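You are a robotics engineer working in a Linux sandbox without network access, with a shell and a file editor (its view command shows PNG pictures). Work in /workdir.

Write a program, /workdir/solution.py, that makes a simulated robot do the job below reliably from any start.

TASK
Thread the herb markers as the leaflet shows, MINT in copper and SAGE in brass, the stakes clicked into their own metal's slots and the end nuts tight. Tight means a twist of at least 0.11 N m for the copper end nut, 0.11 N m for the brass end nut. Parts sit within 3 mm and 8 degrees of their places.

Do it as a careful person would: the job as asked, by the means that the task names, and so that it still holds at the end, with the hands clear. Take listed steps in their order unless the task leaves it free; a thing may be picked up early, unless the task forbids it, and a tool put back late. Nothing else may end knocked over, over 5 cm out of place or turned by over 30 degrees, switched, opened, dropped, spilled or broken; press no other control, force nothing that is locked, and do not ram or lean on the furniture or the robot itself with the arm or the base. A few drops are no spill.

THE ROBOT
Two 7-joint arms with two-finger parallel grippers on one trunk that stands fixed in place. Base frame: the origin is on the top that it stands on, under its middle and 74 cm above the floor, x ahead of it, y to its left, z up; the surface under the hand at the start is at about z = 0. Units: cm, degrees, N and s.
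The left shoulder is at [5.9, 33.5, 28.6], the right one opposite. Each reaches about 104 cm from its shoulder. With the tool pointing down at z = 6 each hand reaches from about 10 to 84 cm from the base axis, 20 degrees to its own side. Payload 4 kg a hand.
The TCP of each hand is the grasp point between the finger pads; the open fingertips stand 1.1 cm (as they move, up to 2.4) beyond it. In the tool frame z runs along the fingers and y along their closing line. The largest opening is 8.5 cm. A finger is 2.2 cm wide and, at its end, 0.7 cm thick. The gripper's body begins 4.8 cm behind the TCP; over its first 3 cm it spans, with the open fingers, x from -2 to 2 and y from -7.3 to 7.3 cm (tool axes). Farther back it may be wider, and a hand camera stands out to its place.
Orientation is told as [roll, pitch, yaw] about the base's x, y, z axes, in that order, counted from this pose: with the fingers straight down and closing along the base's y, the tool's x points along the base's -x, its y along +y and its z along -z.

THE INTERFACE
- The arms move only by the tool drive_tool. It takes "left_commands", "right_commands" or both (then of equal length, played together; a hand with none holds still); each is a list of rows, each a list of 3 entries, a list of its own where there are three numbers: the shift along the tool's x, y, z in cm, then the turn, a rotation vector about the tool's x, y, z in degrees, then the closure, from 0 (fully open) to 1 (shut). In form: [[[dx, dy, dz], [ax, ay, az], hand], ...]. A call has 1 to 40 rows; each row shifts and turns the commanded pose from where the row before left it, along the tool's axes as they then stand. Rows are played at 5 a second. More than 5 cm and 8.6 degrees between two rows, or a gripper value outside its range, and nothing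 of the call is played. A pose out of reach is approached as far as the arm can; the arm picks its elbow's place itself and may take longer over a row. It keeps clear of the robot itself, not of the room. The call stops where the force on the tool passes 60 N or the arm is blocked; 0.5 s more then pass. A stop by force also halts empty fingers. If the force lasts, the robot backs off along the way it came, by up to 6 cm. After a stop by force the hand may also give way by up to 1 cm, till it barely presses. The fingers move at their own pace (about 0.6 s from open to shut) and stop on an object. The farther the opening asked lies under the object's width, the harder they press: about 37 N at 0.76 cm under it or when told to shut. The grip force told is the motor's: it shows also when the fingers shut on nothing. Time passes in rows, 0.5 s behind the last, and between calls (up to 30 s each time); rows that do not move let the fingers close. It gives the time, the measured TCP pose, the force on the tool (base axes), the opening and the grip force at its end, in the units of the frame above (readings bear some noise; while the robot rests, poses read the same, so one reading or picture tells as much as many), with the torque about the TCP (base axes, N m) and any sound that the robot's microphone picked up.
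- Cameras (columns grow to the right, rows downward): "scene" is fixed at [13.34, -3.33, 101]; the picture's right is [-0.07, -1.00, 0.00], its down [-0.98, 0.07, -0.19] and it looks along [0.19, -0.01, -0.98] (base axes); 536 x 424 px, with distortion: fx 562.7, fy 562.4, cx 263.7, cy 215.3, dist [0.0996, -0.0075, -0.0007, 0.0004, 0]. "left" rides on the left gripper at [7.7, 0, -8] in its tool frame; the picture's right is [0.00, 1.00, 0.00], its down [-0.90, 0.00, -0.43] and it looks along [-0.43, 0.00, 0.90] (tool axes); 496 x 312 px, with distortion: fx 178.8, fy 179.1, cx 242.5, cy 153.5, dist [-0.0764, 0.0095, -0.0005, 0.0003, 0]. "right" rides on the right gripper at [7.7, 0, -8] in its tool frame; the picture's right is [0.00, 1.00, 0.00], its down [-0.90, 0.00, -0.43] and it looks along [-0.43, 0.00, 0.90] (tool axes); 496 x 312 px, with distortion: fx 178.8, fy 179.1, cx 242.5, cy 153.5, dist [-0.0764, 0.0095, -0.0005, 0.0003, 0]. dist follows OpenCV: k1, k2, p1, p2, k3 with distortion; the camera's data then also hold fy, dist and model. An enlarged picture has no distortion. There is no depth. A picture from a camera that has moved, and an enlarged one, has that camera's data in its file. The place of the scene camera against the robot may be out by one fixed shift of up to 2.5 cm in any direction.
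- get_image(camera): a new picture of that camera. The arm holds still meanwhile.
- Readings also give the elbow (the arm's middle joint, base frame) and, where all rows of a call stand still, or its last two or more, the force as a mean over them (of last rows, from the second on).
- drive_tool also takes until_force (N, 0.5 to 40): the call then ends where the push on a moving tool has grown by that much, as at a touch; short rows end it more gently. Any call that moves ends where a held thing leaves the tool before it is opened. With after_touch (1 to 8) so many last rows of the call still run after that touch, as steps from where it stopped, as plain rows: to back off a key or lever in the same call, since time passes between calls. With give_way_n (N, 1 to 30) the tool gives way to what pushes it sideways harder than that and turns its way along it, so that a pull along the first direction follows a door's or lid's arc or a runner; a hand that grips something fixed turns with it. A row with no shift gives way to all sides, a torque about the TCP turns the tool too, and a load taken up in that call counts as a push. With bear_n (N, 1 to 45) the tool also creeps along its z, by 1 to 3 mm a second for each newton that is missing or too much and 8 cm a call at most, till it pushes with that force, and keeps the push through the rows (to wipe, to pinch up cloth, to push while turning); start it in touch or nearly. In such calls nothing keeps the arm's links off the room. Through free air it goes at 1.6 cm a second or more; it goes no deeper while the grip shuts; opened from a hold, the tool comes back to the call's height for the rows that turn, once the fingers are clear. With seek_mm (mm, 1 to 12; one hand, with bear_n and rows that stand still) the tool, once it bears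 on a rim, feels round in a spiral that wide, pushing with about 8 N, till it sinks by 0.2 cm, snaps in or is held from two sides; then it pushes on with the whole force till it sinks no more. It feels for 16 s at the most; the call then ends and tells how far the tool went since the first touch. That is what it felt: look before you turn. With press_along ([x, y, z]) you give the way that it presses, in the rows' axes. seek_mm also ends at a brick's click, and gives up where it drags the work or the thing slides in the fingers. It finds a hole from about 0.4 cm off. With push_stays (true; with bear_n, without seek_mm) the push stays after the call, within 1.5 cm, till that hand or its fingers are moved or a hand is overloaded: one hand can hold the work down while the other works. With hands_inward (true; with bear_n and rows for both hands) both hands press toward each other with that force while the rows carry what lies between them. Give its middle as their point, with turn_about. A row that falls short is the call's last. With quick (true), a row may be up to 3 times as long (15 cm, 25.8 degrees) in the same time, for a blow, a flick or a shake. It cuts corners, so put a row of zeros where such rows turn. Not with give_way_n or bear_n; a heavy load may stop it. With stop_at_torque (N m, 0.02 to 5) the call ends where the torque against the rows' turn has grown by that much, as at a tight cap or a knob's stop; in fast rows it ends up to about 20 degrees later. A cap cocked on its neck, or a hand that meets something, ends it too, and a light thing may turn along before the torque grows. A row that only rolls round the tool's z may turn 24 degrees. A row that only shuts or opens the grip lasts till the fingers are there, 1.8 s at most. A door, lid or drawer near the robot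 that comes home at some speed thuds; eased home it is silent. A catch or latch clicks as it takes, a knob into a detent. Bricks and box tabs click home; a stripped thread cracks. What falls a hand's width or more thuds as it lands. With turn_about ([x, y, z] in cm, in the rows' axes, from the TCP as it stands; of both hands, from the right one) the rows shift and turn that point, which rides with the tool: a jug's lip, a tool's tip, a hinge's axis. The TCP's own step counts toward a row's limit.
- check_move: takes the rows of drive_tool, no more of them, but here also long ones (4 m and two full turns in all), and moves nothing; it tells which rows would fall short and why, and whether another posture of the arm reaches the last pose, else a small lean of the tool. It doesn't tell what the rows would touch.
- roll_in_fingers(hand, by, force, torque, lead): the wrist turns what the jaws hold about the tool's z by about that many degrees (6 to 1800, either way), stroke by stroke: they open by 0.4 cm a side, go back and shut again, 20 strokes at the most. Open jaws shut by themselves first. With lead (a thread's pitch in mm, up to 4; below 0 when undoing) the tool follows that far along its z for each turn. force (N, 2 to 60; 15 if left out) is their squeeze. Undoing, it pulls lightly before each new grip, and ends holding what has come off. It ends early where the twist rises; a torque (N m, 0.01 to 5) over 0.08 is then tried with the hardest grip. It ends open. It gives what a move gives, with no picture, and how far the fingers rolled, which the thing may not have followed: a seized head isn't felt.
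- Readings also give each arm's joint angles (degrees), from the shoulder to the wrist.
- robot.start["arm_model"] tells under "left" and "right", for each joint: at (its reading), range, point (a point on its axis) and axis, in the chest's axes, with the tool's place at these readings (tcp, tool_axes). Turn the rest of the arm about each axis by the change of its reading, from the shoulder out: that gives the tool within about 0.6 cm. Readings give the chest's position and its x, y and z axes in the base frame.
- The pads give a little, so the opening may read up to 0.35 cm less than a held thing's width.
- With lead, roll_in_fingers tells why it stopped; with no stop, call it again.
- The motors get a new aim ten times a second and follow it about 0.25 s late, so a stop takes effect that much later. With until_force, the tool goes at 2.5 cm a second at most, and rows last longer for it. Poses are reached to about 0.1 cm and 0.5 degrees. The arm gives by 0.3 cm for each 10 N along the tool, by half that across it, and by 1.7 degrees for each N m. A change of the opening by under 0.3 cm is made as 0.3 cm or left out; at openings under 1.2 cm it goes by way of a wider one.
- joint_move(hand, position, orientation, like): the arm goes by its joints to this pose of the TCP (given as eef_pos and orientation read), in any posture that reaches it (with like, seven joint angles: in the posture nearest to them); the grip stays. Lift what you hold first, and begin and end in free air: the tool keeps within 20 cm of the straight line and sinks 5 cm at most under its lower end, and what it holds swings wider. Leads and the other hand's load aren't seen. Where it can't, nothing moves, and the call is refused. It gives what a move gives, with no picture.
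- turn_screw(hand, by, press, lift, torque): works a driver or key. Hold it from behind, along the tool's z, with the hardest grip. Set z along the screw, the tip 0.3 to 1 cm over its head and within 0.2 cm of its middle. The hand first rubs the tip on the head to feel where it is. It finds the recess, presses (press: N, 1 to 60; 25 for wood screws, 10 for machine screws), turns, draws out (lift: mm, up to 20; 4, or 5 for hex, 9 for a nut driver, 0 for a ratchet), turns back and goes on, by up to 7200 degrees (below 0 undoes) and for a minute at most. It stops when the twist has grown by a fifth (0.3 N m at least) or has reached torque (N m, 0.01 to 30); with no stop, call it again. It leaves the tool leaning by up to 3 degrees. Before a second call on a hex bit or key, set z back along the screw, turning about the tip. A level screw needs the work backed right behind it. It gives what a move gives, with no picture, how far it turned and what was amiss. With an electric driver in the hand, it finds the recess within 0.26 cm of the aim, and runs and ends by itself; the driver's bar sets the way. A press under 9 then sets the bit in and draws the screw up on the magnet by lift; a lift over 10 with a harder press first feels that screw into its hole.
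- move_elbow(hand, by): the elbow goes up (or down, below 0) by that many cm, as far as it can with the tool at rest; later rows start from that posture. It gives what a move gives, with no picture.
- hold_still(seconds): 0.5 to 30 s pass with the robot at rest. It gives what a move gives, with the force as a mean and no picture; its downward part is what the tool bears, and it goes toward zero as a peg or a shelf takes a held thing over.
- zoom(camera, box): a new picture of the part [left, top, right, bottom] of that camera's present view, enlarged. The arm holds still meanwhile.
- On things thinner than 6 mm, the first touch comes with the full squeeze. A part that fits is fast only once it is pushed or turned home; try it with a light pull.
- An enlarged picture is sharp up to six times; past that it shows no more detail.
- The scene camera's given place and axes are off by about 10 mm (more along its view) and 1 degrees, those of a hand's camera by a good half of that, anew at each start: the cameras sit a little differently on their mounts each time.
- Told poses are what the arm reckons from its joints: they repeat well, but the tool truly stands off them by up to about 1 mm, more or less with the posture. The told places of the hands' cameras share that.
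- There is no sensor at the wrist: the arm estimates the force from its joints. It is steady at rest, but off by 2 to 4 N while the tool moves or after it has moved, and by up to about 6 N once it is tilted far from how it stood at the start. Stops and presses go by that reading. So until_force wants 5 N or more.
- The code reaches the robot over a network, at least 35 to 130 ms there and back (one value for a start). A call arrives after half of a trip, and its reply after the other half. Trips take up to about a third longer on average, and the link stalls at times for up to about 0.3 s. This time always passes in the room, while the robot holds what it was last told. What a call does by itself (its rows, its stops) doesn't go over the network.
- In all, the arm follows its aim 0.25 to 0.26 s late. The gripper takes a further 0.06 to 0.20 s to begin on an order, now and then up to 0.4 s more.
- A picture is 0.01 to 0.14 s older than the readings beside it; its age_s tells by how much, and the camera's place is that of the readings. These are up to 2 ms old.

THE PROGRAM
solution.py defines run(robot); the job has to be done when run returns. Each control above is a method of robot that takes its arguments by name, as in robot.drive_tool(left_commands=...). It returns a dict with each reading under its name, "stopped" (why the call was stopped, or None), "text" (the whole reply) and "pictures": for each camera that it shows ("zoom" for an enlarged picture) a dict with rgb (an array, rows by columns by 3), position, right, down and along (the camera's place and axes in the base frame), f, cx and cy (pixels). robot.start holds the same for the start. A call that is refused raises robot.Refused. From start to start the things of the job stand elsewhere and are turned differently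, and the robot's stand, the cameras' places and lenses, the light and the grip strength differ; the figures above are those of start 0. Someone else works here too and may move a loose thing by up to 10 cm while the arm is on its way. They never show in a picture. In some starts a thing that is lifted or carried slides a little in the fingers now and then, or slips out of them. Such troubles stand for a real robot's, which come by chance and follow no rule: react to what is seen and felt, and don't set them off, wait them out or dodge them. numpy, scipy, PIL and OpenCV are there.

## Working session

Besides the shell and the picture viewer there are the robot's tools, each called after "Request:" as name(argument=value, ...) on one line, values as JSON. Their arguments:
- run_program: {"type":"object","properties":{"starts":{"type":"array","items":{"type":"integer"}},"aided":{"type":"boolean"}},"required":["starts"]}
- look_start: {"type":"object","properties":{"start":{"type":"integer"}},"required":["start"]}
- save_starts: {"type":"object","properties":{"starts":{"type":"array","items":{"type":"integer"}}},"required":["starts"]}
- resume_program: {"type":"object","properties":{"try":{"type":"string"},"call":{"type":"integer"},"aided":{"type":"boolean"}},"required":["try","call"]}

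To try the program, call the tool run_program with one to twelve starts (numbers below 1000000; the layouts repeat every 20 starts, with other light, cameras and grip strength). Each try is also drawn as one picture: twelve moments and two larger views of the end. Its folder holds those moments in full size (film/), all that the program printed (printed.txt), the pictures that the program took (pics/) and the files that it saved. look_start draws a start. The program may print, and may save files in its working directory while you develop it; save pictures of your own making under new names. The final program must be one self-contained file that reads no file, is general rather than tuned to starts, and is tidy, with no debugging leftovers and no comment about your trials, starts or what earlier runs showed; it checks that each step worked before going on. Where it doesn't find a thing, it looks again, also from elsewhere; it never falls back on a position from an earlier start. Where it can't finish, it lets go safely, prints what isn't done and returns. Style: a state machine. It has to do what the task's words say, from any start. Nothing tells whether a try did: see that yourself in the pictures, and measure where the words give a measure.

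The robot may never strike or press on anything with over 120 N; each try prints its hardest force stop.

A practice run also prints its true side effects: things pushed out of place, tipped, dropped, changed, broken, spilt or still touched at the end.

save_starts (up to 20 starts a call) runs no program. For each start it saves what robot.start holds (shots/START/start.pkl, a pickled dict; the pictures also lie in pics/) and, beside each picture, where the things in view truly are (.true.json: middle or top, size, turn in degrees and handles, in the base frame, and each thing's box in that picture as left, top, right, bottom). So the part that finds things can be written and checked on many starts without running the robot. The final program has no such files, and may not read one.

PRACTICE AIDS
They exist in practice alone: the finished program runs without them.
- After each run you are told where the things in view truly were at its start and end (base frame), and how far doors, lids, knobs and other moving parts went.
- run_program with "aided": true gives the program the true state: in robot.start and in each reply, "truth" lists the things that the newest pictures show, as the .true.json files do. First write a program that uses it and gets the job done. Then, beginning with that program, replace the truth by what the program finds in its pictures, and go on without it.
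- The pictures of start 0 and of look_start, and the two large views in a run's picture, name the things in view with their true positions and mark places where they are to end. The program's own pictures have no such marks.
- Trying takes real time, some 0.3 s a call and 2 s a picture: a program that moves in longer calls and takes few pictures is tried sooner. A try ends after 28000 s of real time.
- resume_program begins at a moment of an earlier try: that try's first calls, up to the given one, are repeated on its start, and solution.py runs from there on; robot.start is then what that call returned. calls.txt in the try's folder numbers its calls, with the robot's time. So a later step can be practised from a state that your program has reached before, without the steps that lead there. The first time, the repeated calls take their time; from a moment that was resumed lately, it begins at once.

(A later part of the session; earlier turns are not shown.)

Request:
run_program(starts=[128,129,130,131,132,133,134,135,136])

```text
start 128: the program ran to its end; ended at 1544 s after 679 calls; force stops 0; side effects: none; picture: runs/040_start128/film.png
truly, at the start (base frame, cm): threading jig middle [29.5, 7.5, 3.7], turned -14.0 degrees; round glass bead middle [17.1, -22.2, 1.4], turned 39.0 degrees; teal letter bead middle [16.4, 40.2, 0.9], turned -98.0 degrees; pink letter bead middle [19.6, 19.0, 1.7], turned -9.0 degrees; yellow letter bead middle [24.2, 24.8, 1.7], turned -53.0 degrees; red letter bead middle [28.1, 20.3, 1.7], turned -84.0 degrees; round glass bead middle [37.2, -9.3, 0.9], turned -177.0 degrees; blue letter bead middle [15.3, 26.5, 0.9], turned -113.0 degrees; green letter bead middle [26.5, 36.1, 1.7], turned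 69.0 degrees; orange letter bead middle [36.5, 16.5, 0.9], turned -164.0 degrees; purple letter bead middle [23.0, 37.3, 1.7], turned -162.0 degrees; copper marker stake middle [28.0, -13.5, 2.8], turned -90.0 degrees; copper end nut middle [26.6, -31.1, 0.9], turned -137.0 degrees; brass marker stake middle [28.0, -19.0, 2.8], turned -90.0 degrees; brass end nut middle [39.8, -15.3, 0.9], turned -104.0 degrees; leaflet middle [52.7, 11.4, 13.3], turned -89.0 degrees
truly, at the end (base frame, cm): threading jig middle [29.6, 7.5, 3.7], turned -14.0 degrees; round glass bead middle [33.9, 6.3, 9.2], turned -29.0 degrees; teal letter bead middle [25.3, 8.6, 10.7], turned -104.0 degrees; pink letter bead middle [25.2, 8.5, 12.5], turned -12.0 degrees; yellow letter bead middle [25.3, 8.5, 14.3], turned -13.0 degrees; red letter bead middle [25.3, 8.5, 16.1], turned -100.0 degrees; round glass bead middle [25.2, 8.6, 9.2], turned 127.0 degrees; blue letter bead middle [33.9, 6.4, 10.7], turned 166.0 degrees; green letter bead middle [34.0, 6.4, 12.5], turned 77.0 degrees; orange letter bead middle [34.0, 6.4, 14.3], turned 168.0 degrees; purple letter bead middle [33.9, 6.4, 16.1], turned 79.0 degrees; copper marker stake middle [25.2, 8.6, 9.5], turned -14.0 degrees; copper end nut middle [25.2, 8.6, 17.9], turned -6.0 degrees; brass marker stake middle [33.9, 6.4, 9.5], turned -14.0 degrees; brass end nut middle [33.9, 6.4, 17.9], turned 90.0 degrees; teal t-shirt middle [33.0, -43.7, 3.2], its own corners (two of the hem, then the upper outer ends) [[33.5, -51.6, 0.1], [32.6, -44.4, 0.1], [42.8, -38.7, 0.1], [25.3, -49.2, 0.1]], the middle of its top edge [35.2, -35.3, 0.5], 20% lying open

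start 129: the program ran to its end; ended at 1612 s after 672 calls; force stops 0; side effects: none; picture: runs/040_start129/film.png
truly, at the start (base frame, cm): threading jig middle [28.9, -2.1, 3.7], turned -19.0 degrees; round glass bead middle [17.3, -19.3, 1.0], turned -178.0 degrees; teal letter bead middle [16.5, 28.6, 1.2], turned 126.0 degrees; pink letter bead middle [23.3, 28.4, 1.7], turned -91.0 degrees; yellow letter bead middle [18.3, 16.1, 1.7], turned 53.0 degrees; red letter bead middle [16.7, 20.0, 1.2], turned 0.0 degrees; round glass bead middle [39.3, -41.2, 0.6], turned 166.0 degrees; blue letter bead middle [27.8, 12.6, 1.7], turned 16.0 degrees; green letter bead middle [28.3, 16.3, 1.7], turned 26.0 degrees; orange letter bead middle [23.8, 22.7, 1.7], turned 26.0 degrees; purple letter bead middle [22.2, 17.1, 1.7], turned -37.0 degrees; copper marker stake middle [28.0, -23.5, 2.8], turned -90.0 degrees; copper end nut middle [28.4, -37.9, 1.7], turned 14.0 degrees; brass marker stake middle [28.0, -29.0, 2.8], turned -90.0 degrees; brass end nut middle [23.0, -33.1, 1.7], turned 116.0 degrees; leaflet middle [53.1, -7.7, 13.3], turned -90.0 degrees
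truly, at the end (base frame, cm): threading jig middle [28.9, -2.1, 3.7], turned -19.0 degrees; round glass bead middle [24.7, -0.6, 9.2], turned 133.0 degrees; teal letter bead middle [24.7, -0.6, 10.7], turned -109.0 degrees; pink letter bead middle [24.6, -0.6, 12.5], turned -108.0 degrees; yellow letter bead middle [24.7, -0.6, 14.3], turned 73.0 degrees; red letter bead middle [24.7, -0.6, 16.1], turned 75.0 degrees; round glass bead middle [33.2, -3.5, 9.2], turned -142.0 degrees; blue letter bead middle [33.2, -3.6, 10.7], turned 72.0 degrees; green letter bead middle [33.2, -3.5, 12.5], turned 71.0 degrees; orange letter bead middle [33.2, -3.5, 14.3], turned 72.0 degrees; purple letter bead middle [33.2, -3.5, 16.1], turned -17.0 degrees; copper marker stake middle [24.7, -0.6, 9.5], turned -19.0 degrees; copper end nut middle [24.7, -0.6, 17.9], turned 44.0 degrees; brass marker stake middle [33.2, -3.5, 9.5], turned -19.0 degrees; brass end nut middle [33.2, -3.5, 17.9], turned 2.0 degrees; purple cloth middle [41.8, 43.3, 1.6], its own corners [[38.3, 54.5, 0.1], [32.9, 41.1, 1.3], [39.1, 27.6, 2.2], [52.8, 45.7, 0.1]], 37% lying open
THREAD: it has slipped out of the fingers
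SET_DOWN: it has slipped out of the fingers
SET_DOWN: it has slipped out of the fingers

start 130: the program ran to its end; ended at 1489 s after 629 calls; force stops 0; side effects: none; picture: runs/040_start130/film.png
truly, at the start (base frame, cm): threading jig middle [29.6, -1.0, 3.7], turned -173.0 degrees; round glass bead middle [33.2, -40.9, 1.4], turned -5.0 degrees; teal letter bead middle [40.2, 23.4, 1.7], turned -27.0 degrees; pink letter bead middle [42.1, 15.4, 1.3], turned -51.0 degrees; yellow letter bead middle [28.2, 27.8, 1.7], turned 160.0 degrees; red letter bead middle [26.2, 9.9, 1.7], turned 128.0 degrees; round glass bead middle [34.1, -19.3, 0.6], turned -139.0 degrees; blue letter bead middle [24.6, 22.3, 1.7], turned 169.0 degrees; green letter bead middle [24.1, 27.0, 1.7], turned 86.0 degrees; orange letter bead middle [20.9, 17.4, 0.9], turned 88.0 degrees; purple letter bead middle [21.5, 13.4, 0.9], turned -2.0 degrees; copper marker stake middle [31.7, -25.4, 2.8], turned -85.0 degrees; copper end nut middle [45.3, -24.2, 0.9], turned 16.0 degrees; brass marker stake middle [32.1, -30.9, 2.8], turned -85.0 degrees; brass end nut middle [26.7, -22.6, 1.7], turned 83.0 degrees; leaflet middle [54.8, 5.5, 13.3], turned -92.0 degrees
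truly, at the end (base frame, cm): threading jig middle [29.6, -1.0, 3.7], turned -174.0 degrees; round glass bead middle [34.0, -0.4, 9.2], turned 0.0 degrees; teal letter bead middle [34.0, -0.4, 10.7], turned -81.0 degrees; pink letter bead middle [34.0, -0.4, 12.5], turned -81.0 degrees; yellow letter bead middle [34.0, -0.4, 14.3], turned -170.0 degrees; red letter bead middle [34.0, -0.4, 16.1], turned -167.0 degrees; round glass bead middle [25.1, -1.5, 9.2], turned -108.0 degrees; blue letter bead middle [25.2, -1.5, 10.7], turned -173.0 degrees; green letter bead middle [25.1, -1.4, 12.5], turned 97.0 degrees; orange letter bead middle [25.0, -1.5, 14.3], turned 98.0 degrees; purple letter bead middle [25.1, -1.5, 16.1], turned 8.0 degrees; copper marker stake middle [34.0, -0.5, 9.5], turned 6.0 degrees; copper end nut middle [34.0, -0.5, 17.9], turned 48.0 degrees; brass marker stake middle [25.1, -1.5, 9.5], turned 6.0 degrees; brass end nut middle [25.1, -1.5, 17.9], turned 142.0 degrees; purple cloth middle [46.7, 43.4, 1.6], its own corners [[43.3, 54.6, 0.1], [37.9, 41.1, 1.3], [44.1, 27.6, 2.2], [57.8, 45.7, 0.1]], 37% lying open
THREAD: it has slipped out of the fingers

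start 131: the program ran to its end; ended at 1600 s after 745 calls; force stops 0; side effects: none; picture: runs/040_start131/film.png
truly, at the start (base frame, cm): threading jig middle [31.7, 0.6, 3.7], turned -14.0 degrees; round glass bead middle [31.4, -31.2, 0.6], turned 17.0 degrees; teal letter bead middle [31.5, 34.9, 1.7], turned 130.0 degrees; pink letter bead middle [23.6, 29.8, 1.7], turned 144.0 degrees; yellow letter bead middle [41.2, 30.2, 1.7], turned -11.0 degrees; red letter bead middle [32.1, 41.1, 0.9], turned -9.0 degrees; round glass bead middle [20.0, -10.1, 0.9], turned -86.0 degrees; blue letter bead middle [21.6, 39.6, 0.9], turned 94.0 degrees; green letter bead middle [24.2, 36.5, 1.7], turned 15.0 degrees; orange letter bead middle [29.1, 24.3, 1.7], turned -123.0 degrees; purple letter bead middle [25.4, 20.0, 1.7], turned 132.0 degrees; copper marker stake middle [32.5, -12.9, 2.8], turned -89.0 degrees; copper end nut middle [23.3, -26.0, 1.7], turned 150.0 degrees; brass marker stake middle [32.6, -18.4, 2.8], turned -89.0 degrees; brass end nut middle [38.7, -27.1, 1.7], turned 177.0 degrees; grey letter bead middle [38.3, 20.8, 1.7], turned -78.0 degrees
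truly, at the end (base frame, cm): threading jig middle [31.8, 0.6, 3.7], turned -14.0 degrees; round glass bead middle [27.4, 1.6, 9.2], turned 101.0 degrees; teal letter bead middle [27.5, 1.6, 10.7], turned 76.0 degrees; pink letter bead middle [27.5, 1.7, 12.5], turned 169.0 degrees; yellow letter bead middle [27.5, 1.6, 14.3], turned -103.0 degrees; red letter bead middle [27.5, 1.6, 16.1], turned -103.0 degrees; round glass bead middle [36.1, -0.5, 9.2], turned 6.0 degrees; blue letter bead middle [36.2, -0.6, 10.7], turned -105.0 degrees; green letter bead middle [36.2, -0.6, 12.5], turned -14.0 degrees; orange letter bead middle [36.2, -0.6, 14.3], turned -102.0 degrees; purple letter bead middle [36.2, -0.6, 16.1], turned -8.0 degrees; copper marker stake middle [27.4, 1.6, 9.5], turned -12.0 degrees; copper end nut middle [27.4, 1.6, 17.9], turned 21.0 degrees; brass marker stake middle [36.2, -0.5, 9.5], turned -18.0 degrees; brass end nut middle [36.2, -0.5, 17.9], turned -13.0 degrees; teal t-shirt middle [38.0, -43.7, 3.2], its own corners (two of the hem, then the upper outer ends) [[38.5, -51.6, 0.1], [37.6, -44.4, 0.1], [47.8, -38.7, 0.1], [30.3, -49.2, 0.1]], the middle of its top edge [40.2, -35.3, 0.5], 20% lying open
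THREAD: it has slipped out of the fingers
PICK_PART: the fingers met something on their way down

start 132: the program ran to its end; ended at 1450 s after 624 calls; force stops 0; side effects: none; picture: runs/040_start132/film.png
truly, at the start (base frame, cm): threading jig middle [31.1, 8.4, 3.7], turned 1.0 degrees; round glass bead middle [37.2, -31.2, 0.6], turned 62.0 degrees; teal letter bead middle [36.7, 31.7, 1.7], turned -177.0 degrees; pink letter bead middle [26.6, 15.8, 0.9], turned -178.0 degrees; yellow letter bead middle [42.2, 20.2, 0.9], turned -156.0 degrees; red letter bead middle [22.0, 30.6, 1.4], turned -59.0 degrees; round glass bead middle [23.1, -25.7, 1.4], turned -91.0 degrees; blue letter bead middle [31.6, 35.7, 1.7], turned -165.0 degrees; green letter bead middle [24.0, 24.7, 1.7], turned 126.0 degrees; orange letter bead middle [41.9, 29.8, 1.3], turned -54.0 degrees; purple letter bead middle [21.8, 17.5, 0.9], turned -10.0 degrees; copper marker stake middle [33.0, -13.5, 2.8], turned -90.0 degrees; copper end nut middle [30.0, -31.3, 0.9], turned 55.0 degrees; brass marker stake middle [33.0, -19.0, 2.8], turned -90.0 degrees; brass end nut middle [43.2, -23.9, 1.7], turned 166.0 degrees; leaflet middle [55.3, 14.1, 13.3], turned -90.0 degrees
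truly, at the end (base frame, cm): threading jig middle [31.1, 8.3, 3.7], turned 1.0 degrees; round glass bead middle [35.6, 8.4, 9.2], turned 157.0 degrees; teal letter bead middle [26.7, 8.3, 10.7], turned -179.0 degrees; pink letter bead middle [26.6, 8.3, 12.5], turned 92.0 degrees; yellow letter bead middle [26.6, 8.2, 14.3], turned -178.0 degrees; red letter bead middle [26.6, 8.2, 16.1], turned -177.0 degrees; round glass bead middle [26.7, 8.3, 9.2], turned -147.0 degrees; blue letter bead middle [35.7, 8.4, 10.7], turned -178.0 degrees; green letter bead middle [35.7, 8.5, 12.5], turned 92.0 degrees; orange letter bead middle [35.7, 8.5, 14.3], turned -88.0 degrees; purple letter bead middle [35.7, 8.5, 16.1], turned 94.0 degrees; copper marker stake middle [26.6, 8.3, 9.5], turned 1.0 degrees; copper end nut middle [26.6, 8.3, 17.9], turned 168.0 degrees; brass marker stake middle [35.6, 8.4, 9.5], turned 1.0 degrees; brass end nut middle [35.6, 8.4, 17.9], turned -82.0 degrees; teal t-shirt middle [38.0, -43.7, 3.2], its own corners (two of the hem, then the upper outer ends) [[38.5, -51.6, 0.1], [37.6, -44.4, 0.1], [47.8, -38.7, 0.1], [30.3, -49.2, 0.1]], the middle of its top edge [40.2, -35.3, 0.5], 20% lying open
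SET_DOWN: it has slipped out of the fingers

start 133: the program ran to its end; ended at 1410 s after 603 calls; force stops 0; side effects: none; picture: runs/040_start133/film.png
truly, at the start (base frame, cm): threading jig middle [27.2, 0.0, 3.7], turned -170.0 degrees; round glass bead middle [45.2, -29.4, 0.6], turned -97.0 degrees; teal letter bead middle [42.1, 12.8, 0.9], turned -33.0 degrees; pink letter bead middle [29.2, 33.4, 1.7], turned -17.0 degrees; yellow letter bead middle [33.8, 37.2, 0.9], turned 163.0 degrees; red letter bead middle [29.9, 17.1, 1.7], turned 126.0 degrees; round glass bead middle [31.1, -36.5, 0.6], turned 76.0 degrees; blue letter bead middle [24.3, 12.5, 1.7], turned 157.0 degrees; green letter bead middle [42.1, 25.5, 0.9], turned -99.0 degrees; orange letter bead middle [30.4, 27.0, 1.7], turned -115.0 degrees; purple letter bead middle [25.2, 16.4, 1.7], turned 65.0 degrees; copper marker stake middle [31.7, -18.0, 2.8], turned -90.0 degrees; copper end nut middle [37.4, -30.0, 1.7], turned -46.0 degrees; brass marker stake middle [31.7, -23.5, 2.8], turned -90.0 degrees; brass end nut middle [30.0, -29.0, 1.7], turned -155.0 degrees; leaflet middle [56.9, 1.3, 13.3], turned -90.0 degrees
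truly, at the end (base frame, cm): threading jig middle [27.2, -0.1, 3.7], turned -170.0 degrees; round glass bead middle [22.7, -0.9, 9.2], turned -26.0 degrees; teal letter bead middle [31.5, 0.6, 10.7], turned -81.0 degrees; pink letter bead middle [31.5, 0.6, 12.5], turned 9.0 degrees; yellow letter bead middle [31.6, 0.6, 14.3], turned 100.0 degrees; red letter bead middle [31.6, 0.6, 16.1], turned 100.0 degrees; round glass bead middle [31.6, 0.6, 9.2], turned 166.0 degrees; blue letter bead middle [22.8, -0.8, 10.7], turned -171.0 degrees; green letter bead middle [22.8, -0.9, 12.5], turned -171.0 degrees; orange letter bead middle [22.8, -0.9, 14.3], turned -170.0 degrees; purple letter bead middle [22.8, -0.9, 16.1], turned 100.0 degrees; copper marker stake middle [31.6, 0.6, 9.5], turned 10.0 degrees; copper end nut middle [31.6, 0.6, 17.9], turned -163.0 degrees; brass marker stake middle [22.7, -0.9, 9.5], turned 10.0 degrees; brass end nut middle [22.7, -0.9, 17.9], turned 88.0 degrees; teal t-shirt middle [38.0, -48.7, 3.2], its own corners (two of the hem, then the upper outer ends) [[38.4, -56.6, 0.1], [37.6, -49.4, 0.1], [47.8, -43.8, 0.1], [30.3, -54.2, 0.1]], the middle of its top edge [40.2, -40.3, 0.5], 20% lying open

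start 134: the program ran to its end; ended at 1501 s after 646 calls; force stops 0; side effects: none; picture: runs/040_start134/film.png
truly, at the start (base frame, cm): threading jig middle [28.6, 4.0, 3.7], turned -147.0 degrees; round glass bead middle [38.5, -28.8, 1.4], turned 37.0 degrees; teal letter bead middle [33.7, 18.5, 1.7], turned -17.0 degrees; pink letter bead middle [32.7, 36.0, 1.7], turned -78.0 degrees; yellow letter bead middle [22.7, 16.3, 0.9], turned -38.0 degrees; red letter bead middle [38.6, 31.8, 1.7], turned -161.0 degrees; round glass bead middle [20.3, -12.1, 0.9], turned 94.0 degrees; blue letter bead middle [25.8, 41.8, 0.9], turned -146.0 degrees; green letter bead middle [32.0, 31.4, 1.7], turned 16.0 degrees; orange letter bead middle [20.4, 28.1, 0.9], turned 89.0 degrees; purple letter bead middle [27.4, 16.1, 0.9], turned -105.0 degrees; copper marker stake middle [32.4, -12.9, 2.8], turned -90.0 degrees; copper end nut middle [43.2, -13.5, 1.7], turned 59.0 degrees; brass marker stake middle [32.5, -18.4, 2.8], turned -90.0 degrees; brass end nut middle [27.2, -24.8, 1.7], turned 148.0 degrees; leaflet middle [57.2, 6.0, 13.3], turned -87.0 degrees
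truly, at the end (base frame, cm): threading jig middle [28.6, 4.0, 3.7], turned -147.0 degrees; round glass bead middle [24.9, 1.5, 9.2], turned 72.0 degrees; teal letter bead middle [32.3, 6.5, 10.7], turned -56.0 degrees; pink letter bead middle [32.4, 6.5, 12.5], turned -145.0 degrees; yellow letter bead middle [32.4, 6.5, 14.3], turned 34.0 degrees; red letter bead middle [32.3, 6.5, 16.1], turned 124.0 degrees; round glass bead middle [32.4, 6.5, 9.2], turned 137.0 degrees; blue letter bead middle [24.9, 1.5, 10.7], turned -146.0 degrees; green letter bead middle [24.9, 1.5, 12.5], turned -54.0 degrees; orange letter bead middle [24.8, 1.5, 14.3], turned -54.0 degrees; purple letter bead middle [24.9, 1.6, 16.1], turned -55.0 degrees; copper marker stake middle [32.4, 6.4, 9.5], turned 33.0 degrees; copper end nut middle [32.4, 6.4, 17.9], turned -83.0 degrees; brass marker stake middle [24.8, 1.5, 9.5], turned 33.0 degrees; brass end nut middle [24.8, 1.5, 17.9], turned 175.0 degrees; teal t-shirt middle [38.0, -43.7, 3.2], its own corners (two of the hem, then the upper outer ends) [[38.5, -51.6, 0.1], [37.6, -44.4, 0.1], [47.8, -38.7, 0.1], [30.3, -49.2, 0.1]], the middle of its top edge [40.2, -35.3, 0.5], 20% lying open

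start 135: the program ran to its end; ended at 1727 s after 742 calls; force stops 0; side effects: none; picture: runs/040_start135/film.png
truly, at the start (base frame, cm): threading jig middle [34.2, -8.0, 3.7], turned 39.0 degrees; round glass bead middle [36.5, -35.8, 1.4], turned -95.0 degrees; teal letter bead middle [27.8, 14.3, 1.7], turned -161.0 degrees; pink letter bead middle [28.1, 28.8, 1.7], turned 5.0 degrees; yellow letter bead middle [24.1, 8.7, 1.7], turned -53.0 degrees; red letter bead middle [28.9, 4.8, 0.9], turned 155.0 degrees; round glass bead middle [26.9, -36.0, 1.4], turned -153.0 degrees; blue letter bead middle [28.3, 22.1, 1.7], turned -151.0 degrees; green letter bead middle [34.9, 24.5, 1.7], turned 152.0 degrees; orange letter bead middle [32.8, 12.6, 1.7], turned -66.0 degrees; purple letter bead middle [20.7, 20.9, 0.9], turned 78.0 degrees; copper marker stake middle [32.5, -24.1, 2.8], turned -91.0 degrees; copper end nut middle [45.4, -28.5, 0.9], turned -40.0 degrees; brass marker stake middle [32.4, -29.6, 2.8], turned -91.0 degrees; brass end nut middle [42.9, -37.2, 1.7], turned 116.0 degrees; leaflet middle [57.7, -3.4, 13.3], turned -90.0 degrees
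truly, at the end (base frame, cm): threading jig middle [34.2, -8.1, 3.7], turned 39.0 degrees; round glass bead middle [30.8, -11.0, 9.2], turned -91.0 degrees; teal letter bead middle [30.7, -11.0, 10.7], turned 128.0 degrees; pink letter bead middle [30.7, -11.0, 12.5], turned -51.0 degrees; yellow letter bead middle [30.7, -10.9, 14.3], turned -51.0 degrees; red letter bead middle [30.7, -11.0, 16.1], turned 129.0 degrees; round glass bead middle [37.8, -5.3, 9.2], turned 159.0 degrees; blue letter bead middle [37.8, -5.3, 10.7], turned -51.0 degrees; green letter bead middle [37.8, -5.3, 12.5], turned 129.0 degrees; orange letter bead middle [37.8, -5.3, 14.3], turned -50.0 degrees; purple letter bead middle [37.7, -5.4, 16.1], turned -140.0 degrees; copper marker stake middle [30.7, -10.9, 9.5], turned 39.0 degrees; copper end nut middle [30.7, -10.9, 17.9], turned -178.0 degrees; brass marker stake middle [37.7, -5.3, 9.5], turned 39.0 degrees; brass end nut middle [37.7, -5.3, 17.9], turned 4.0 degrees; purple cloth middle [46.7, 43.4, 1.6], its own corners [[43.3, 54.6, 0.1], [37.9, 41.1, 1.3], [44.1, 27.6, 2.2], [57.8, 45.7, 0.1]], 37% lying open
PICK_PART: the glass bead is not where it was

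start 136: the program ran to its end; ended at 1702 s after 761 calls; force stops 0; side effects: none; picture: runs/040_start136/film.png
truly, at the start (base frame, cm): threading jig middle [23.7, 2.9, 3.7], turned 172.0 degrees; round glass bead middle [12.5, -29.1, 1.4], turned 138.0 degrees; teal letter bead middle [11.7, 16.2, 0.9], turned 129.0 degrees; pink letter bead middle [24.8, 14.4, 0.9], turned -44.0 degrees; yellow letter bead middle [13.1, 20.1, 1.7], turned -21.0 degrees; red letter bead middle [16.7, 21.3, 1.7], turned -59.0 degrees; round glass bead middle [31.0, -21.5, 1.4], turned 74.0 degrees; blue letter bead middle [13.3, 30.7, 1.7], turned 38.0 degrees; green letter bead middle [13.4, 34.5, 1.7], turned -34.0 degrees; orange letter bead middle [22.1, 37.5, 1.7], turned -111.0 degrees; purple letter bead middle [11.4, 26.1, 0.9], turned -120.0 degrees; copper marker stake middle [22.7, -12.9, 2.8], turned -88.0 degrees; copper end nut middle [32.8, -26.7, 1.7], turned 31.0 degrees; brass marker stake middle [22.9, -18.4, 2.8], turned -88.0 degrees; brass end nut middle [9.7, -5.8, 0.8], turned -164.0 degrees; leaflet middle [47.3, 2.2, 13.3], turned -90.0 degrees
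truly, at the end (base frame, cm): threading jig middle [23.8, 2.9, 3.7], turned 172.0 degrees; round glass bead middle [28.2, 2.2, 9.2], turned 69.0 degrees; teal letter bead middle [28.3, 2.2, 10.7], turned 172.0 degrees; pink letter bead middle [28.3, 2.3, 12.5], turned -7.0 degrees; yellow letter bead middle [28.3, 2.3, 14.3], turned -97.0 degrees; red letter bead middle [28.3, 2.3, 16.1], turned -93.0 degrees; round glass bead middle [19.4, 3.5, 9.2], turned 126.0 degrees; blue letter bead middle [19.4, 3.6, 10.7], turned 81.0 degrees; green letter bead middle [19.3, 3.5, 12.5], turned -8.0 degrees; orange letter bead middle [19.4, 3.5, 14.3], turned 83.0 degrees; purple letter bead middle [19.4, 3.5, 16.1], turned -96.0 degrees; copper marker stake middle [28.3, 2.3, 9.5], turned -8.0 degrees; copper end nut middle [28.3, 2.3, 17.9], turned -128.0 degrees; brass marker stake middle [19.4, 3.5, 9.5], turned -8.0 degrees; brass end nut middle [19.4, 3.5, 17.9], turned 130.0 degrees; teal t-shirt middle [28.0, -43.7, 3.2], its own corners (two of the hem, then the upper outer ends) [[28.5, -51.6, 0.1], [27.6, -44.4, 0.1], [37.8, -38.7, 0.1], [20.3, -49.2, 0.1]], the middle of its top edge [30.2, -35.3, 0.5], 20% lying open
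PICK_PART: the fingers did not close on it
```

```bash
cd /workdir; python3 summ.py 040 | sed -E 's/ on_axisNone@[0-9]+//g' | cut -c1-330; grep -n "DRAG_PER_LAYER" dev/*.py
```

```text
040_start128: |CuSt |BrSt |gl set_down@142 |gl set_down@186 |E set_down@233 set_down@252 |T set_down@296 |G |N |A |I |S set_down@445 slid@466(THRE [0.06, -0.01, 0.19] 0.5) |M |CuNut set_down@518 |BrNut |
   peak MB 607 cpu 238
040_start129: |CuSt |BrSt |gl |gl |E |T slid@209(PICK [0.1, 0.03, 0.41] 3.5) set_down@217 |G slid@262(THRE [0.04, 0.01, 0.17] 1.2) |N set_down@288
   <#307 7] stopped (left hand): the held thing left the tool; the commanded pose is now the measured one>
   [THREAD@306: it has slipped out of the fingers] search@307 |A |I |S |M set_down@427
   <#428 1] stopped (left hand): the held thing left the tool; the commanded pose is now the measured one>
   [SET_DOWN@427: it has slipped out of the fingers] search@428 |CuNut |BrNut set_down@541
   <#542  ] stopped (right hand): the held thing left the tool; the commanded pose is now the measured one>
   [SET_DOWN@541: it has slipped out of the fingers] search@542 set_down@558 set_down@577 unrec@585 search@591 |
   peak MB 607 cpu 298
040_start130: |CuSt |BrSt |gl |gl |E recheck@202 |T |G |N slid@270(THRE [0.02, 0.01, -0.19] 12.2) set_down@274 |A set_down@324 |I |S |M |CuNut |BrNut
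   <#529 2] heard: thud | stopped (right hand): the held thing left the tool; the commanded pose is now the measured one>
   [THREAD@528: it has slipped out of the fingers] search@529 set_down@544 |
   peak MB 607 cpu 214
040_start131: |CuSt swung@59[0.53, 0.18, -0.03] swung@59[-0.38, 0.13, 0.27] |BrSt |gl |gl set_down@167 |E set_down@212 set_down@230 |T |G set_down@300 |N set_down@343 |A |I |S
   <#444 7] heard: thud | stopped (left hand): the held thing left the tool; the commanded pose is now the measured one>
   [THREAD@443: it has slipped out of the fingers] search@444 search@450
   [PICK_PART@456: the fingers met something on their way down] search@462 set_down@477 set_down@496 |M set_down@541 |CuNut set_down@588 |BrNut |
   peak MB 607 cpu 232
040_start132: |CuSt |BrSt |gl |gl set_down@162 |E |T |G |N set_down@287 slid@287(SET_ [-0.09, 0.02, 0.24] 0.4) |A slid@327(PICK [-0.01, 0.01, -0.29] 4.7) |I |S |M set_down@413
   <#417 stopped in row 3 (left hand): the held thing left the tool; the commanded pose is now the measured one>
   [SET_DOWN@413: it has slipped out of the fingers] search@419 set_down@435 |CuNut |BrNut |
   peak MB 608 cpu 240
040_start133: |CuSt |BrSt |gl |gl |E |T |G set_down@244 set_down@262 |N |A |I set_down@365 |S |M |CuNut |BrNut |
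   peak MB 607 cpu 193
040_start134: |CuSt seek[-0.11,0.29,-6.14] |BrSt |gl set_down@145 |gl |E set_down@216 set_down@236 |T |G |N |A set_down@361 set_down@380 |I |S |M seek[-0.15,0.15,-2.59] |CuNut |BrNut |
   peak MB 608 cpu 201
040_start135: |CuSt |BrSt |gl |gl
   [PICK_PART@158: the glass bead is not where it was] search@161 |E |T |G |N |A |I |S unrec@346 search@351 set_down@367 set_down@387 set_down@408 set_down@428 set_down@449 set_down@469 set_down@490 set_down@510 |M set_down@556 |CuNut |BrNut |
   peak MB 608 cpu 226
040_start136: |CuSt |BrSt |gl set_down@136 |gl seek[-0.17,-0.05,-7.51] |E set_down@211 |T set_down@255 |G set_down@299 |N set_down@346 |A set_down@397 |I set_down@441 |S set_down@489
   [PICK_PART@501: the fingers did not close on it] search@509 |M set_down@549 |CuNut |BrNut set_down@673 |
   peak MB 608 cpu 253
dev/m_job.py:16:DRAG_PER_LAYER, JIG_LEEWAY = 1.0, 1.5
dev/m_job.py:74:        return DRAG_PER_LAYER * len(self.bench.stacks[self.step.metal])
```

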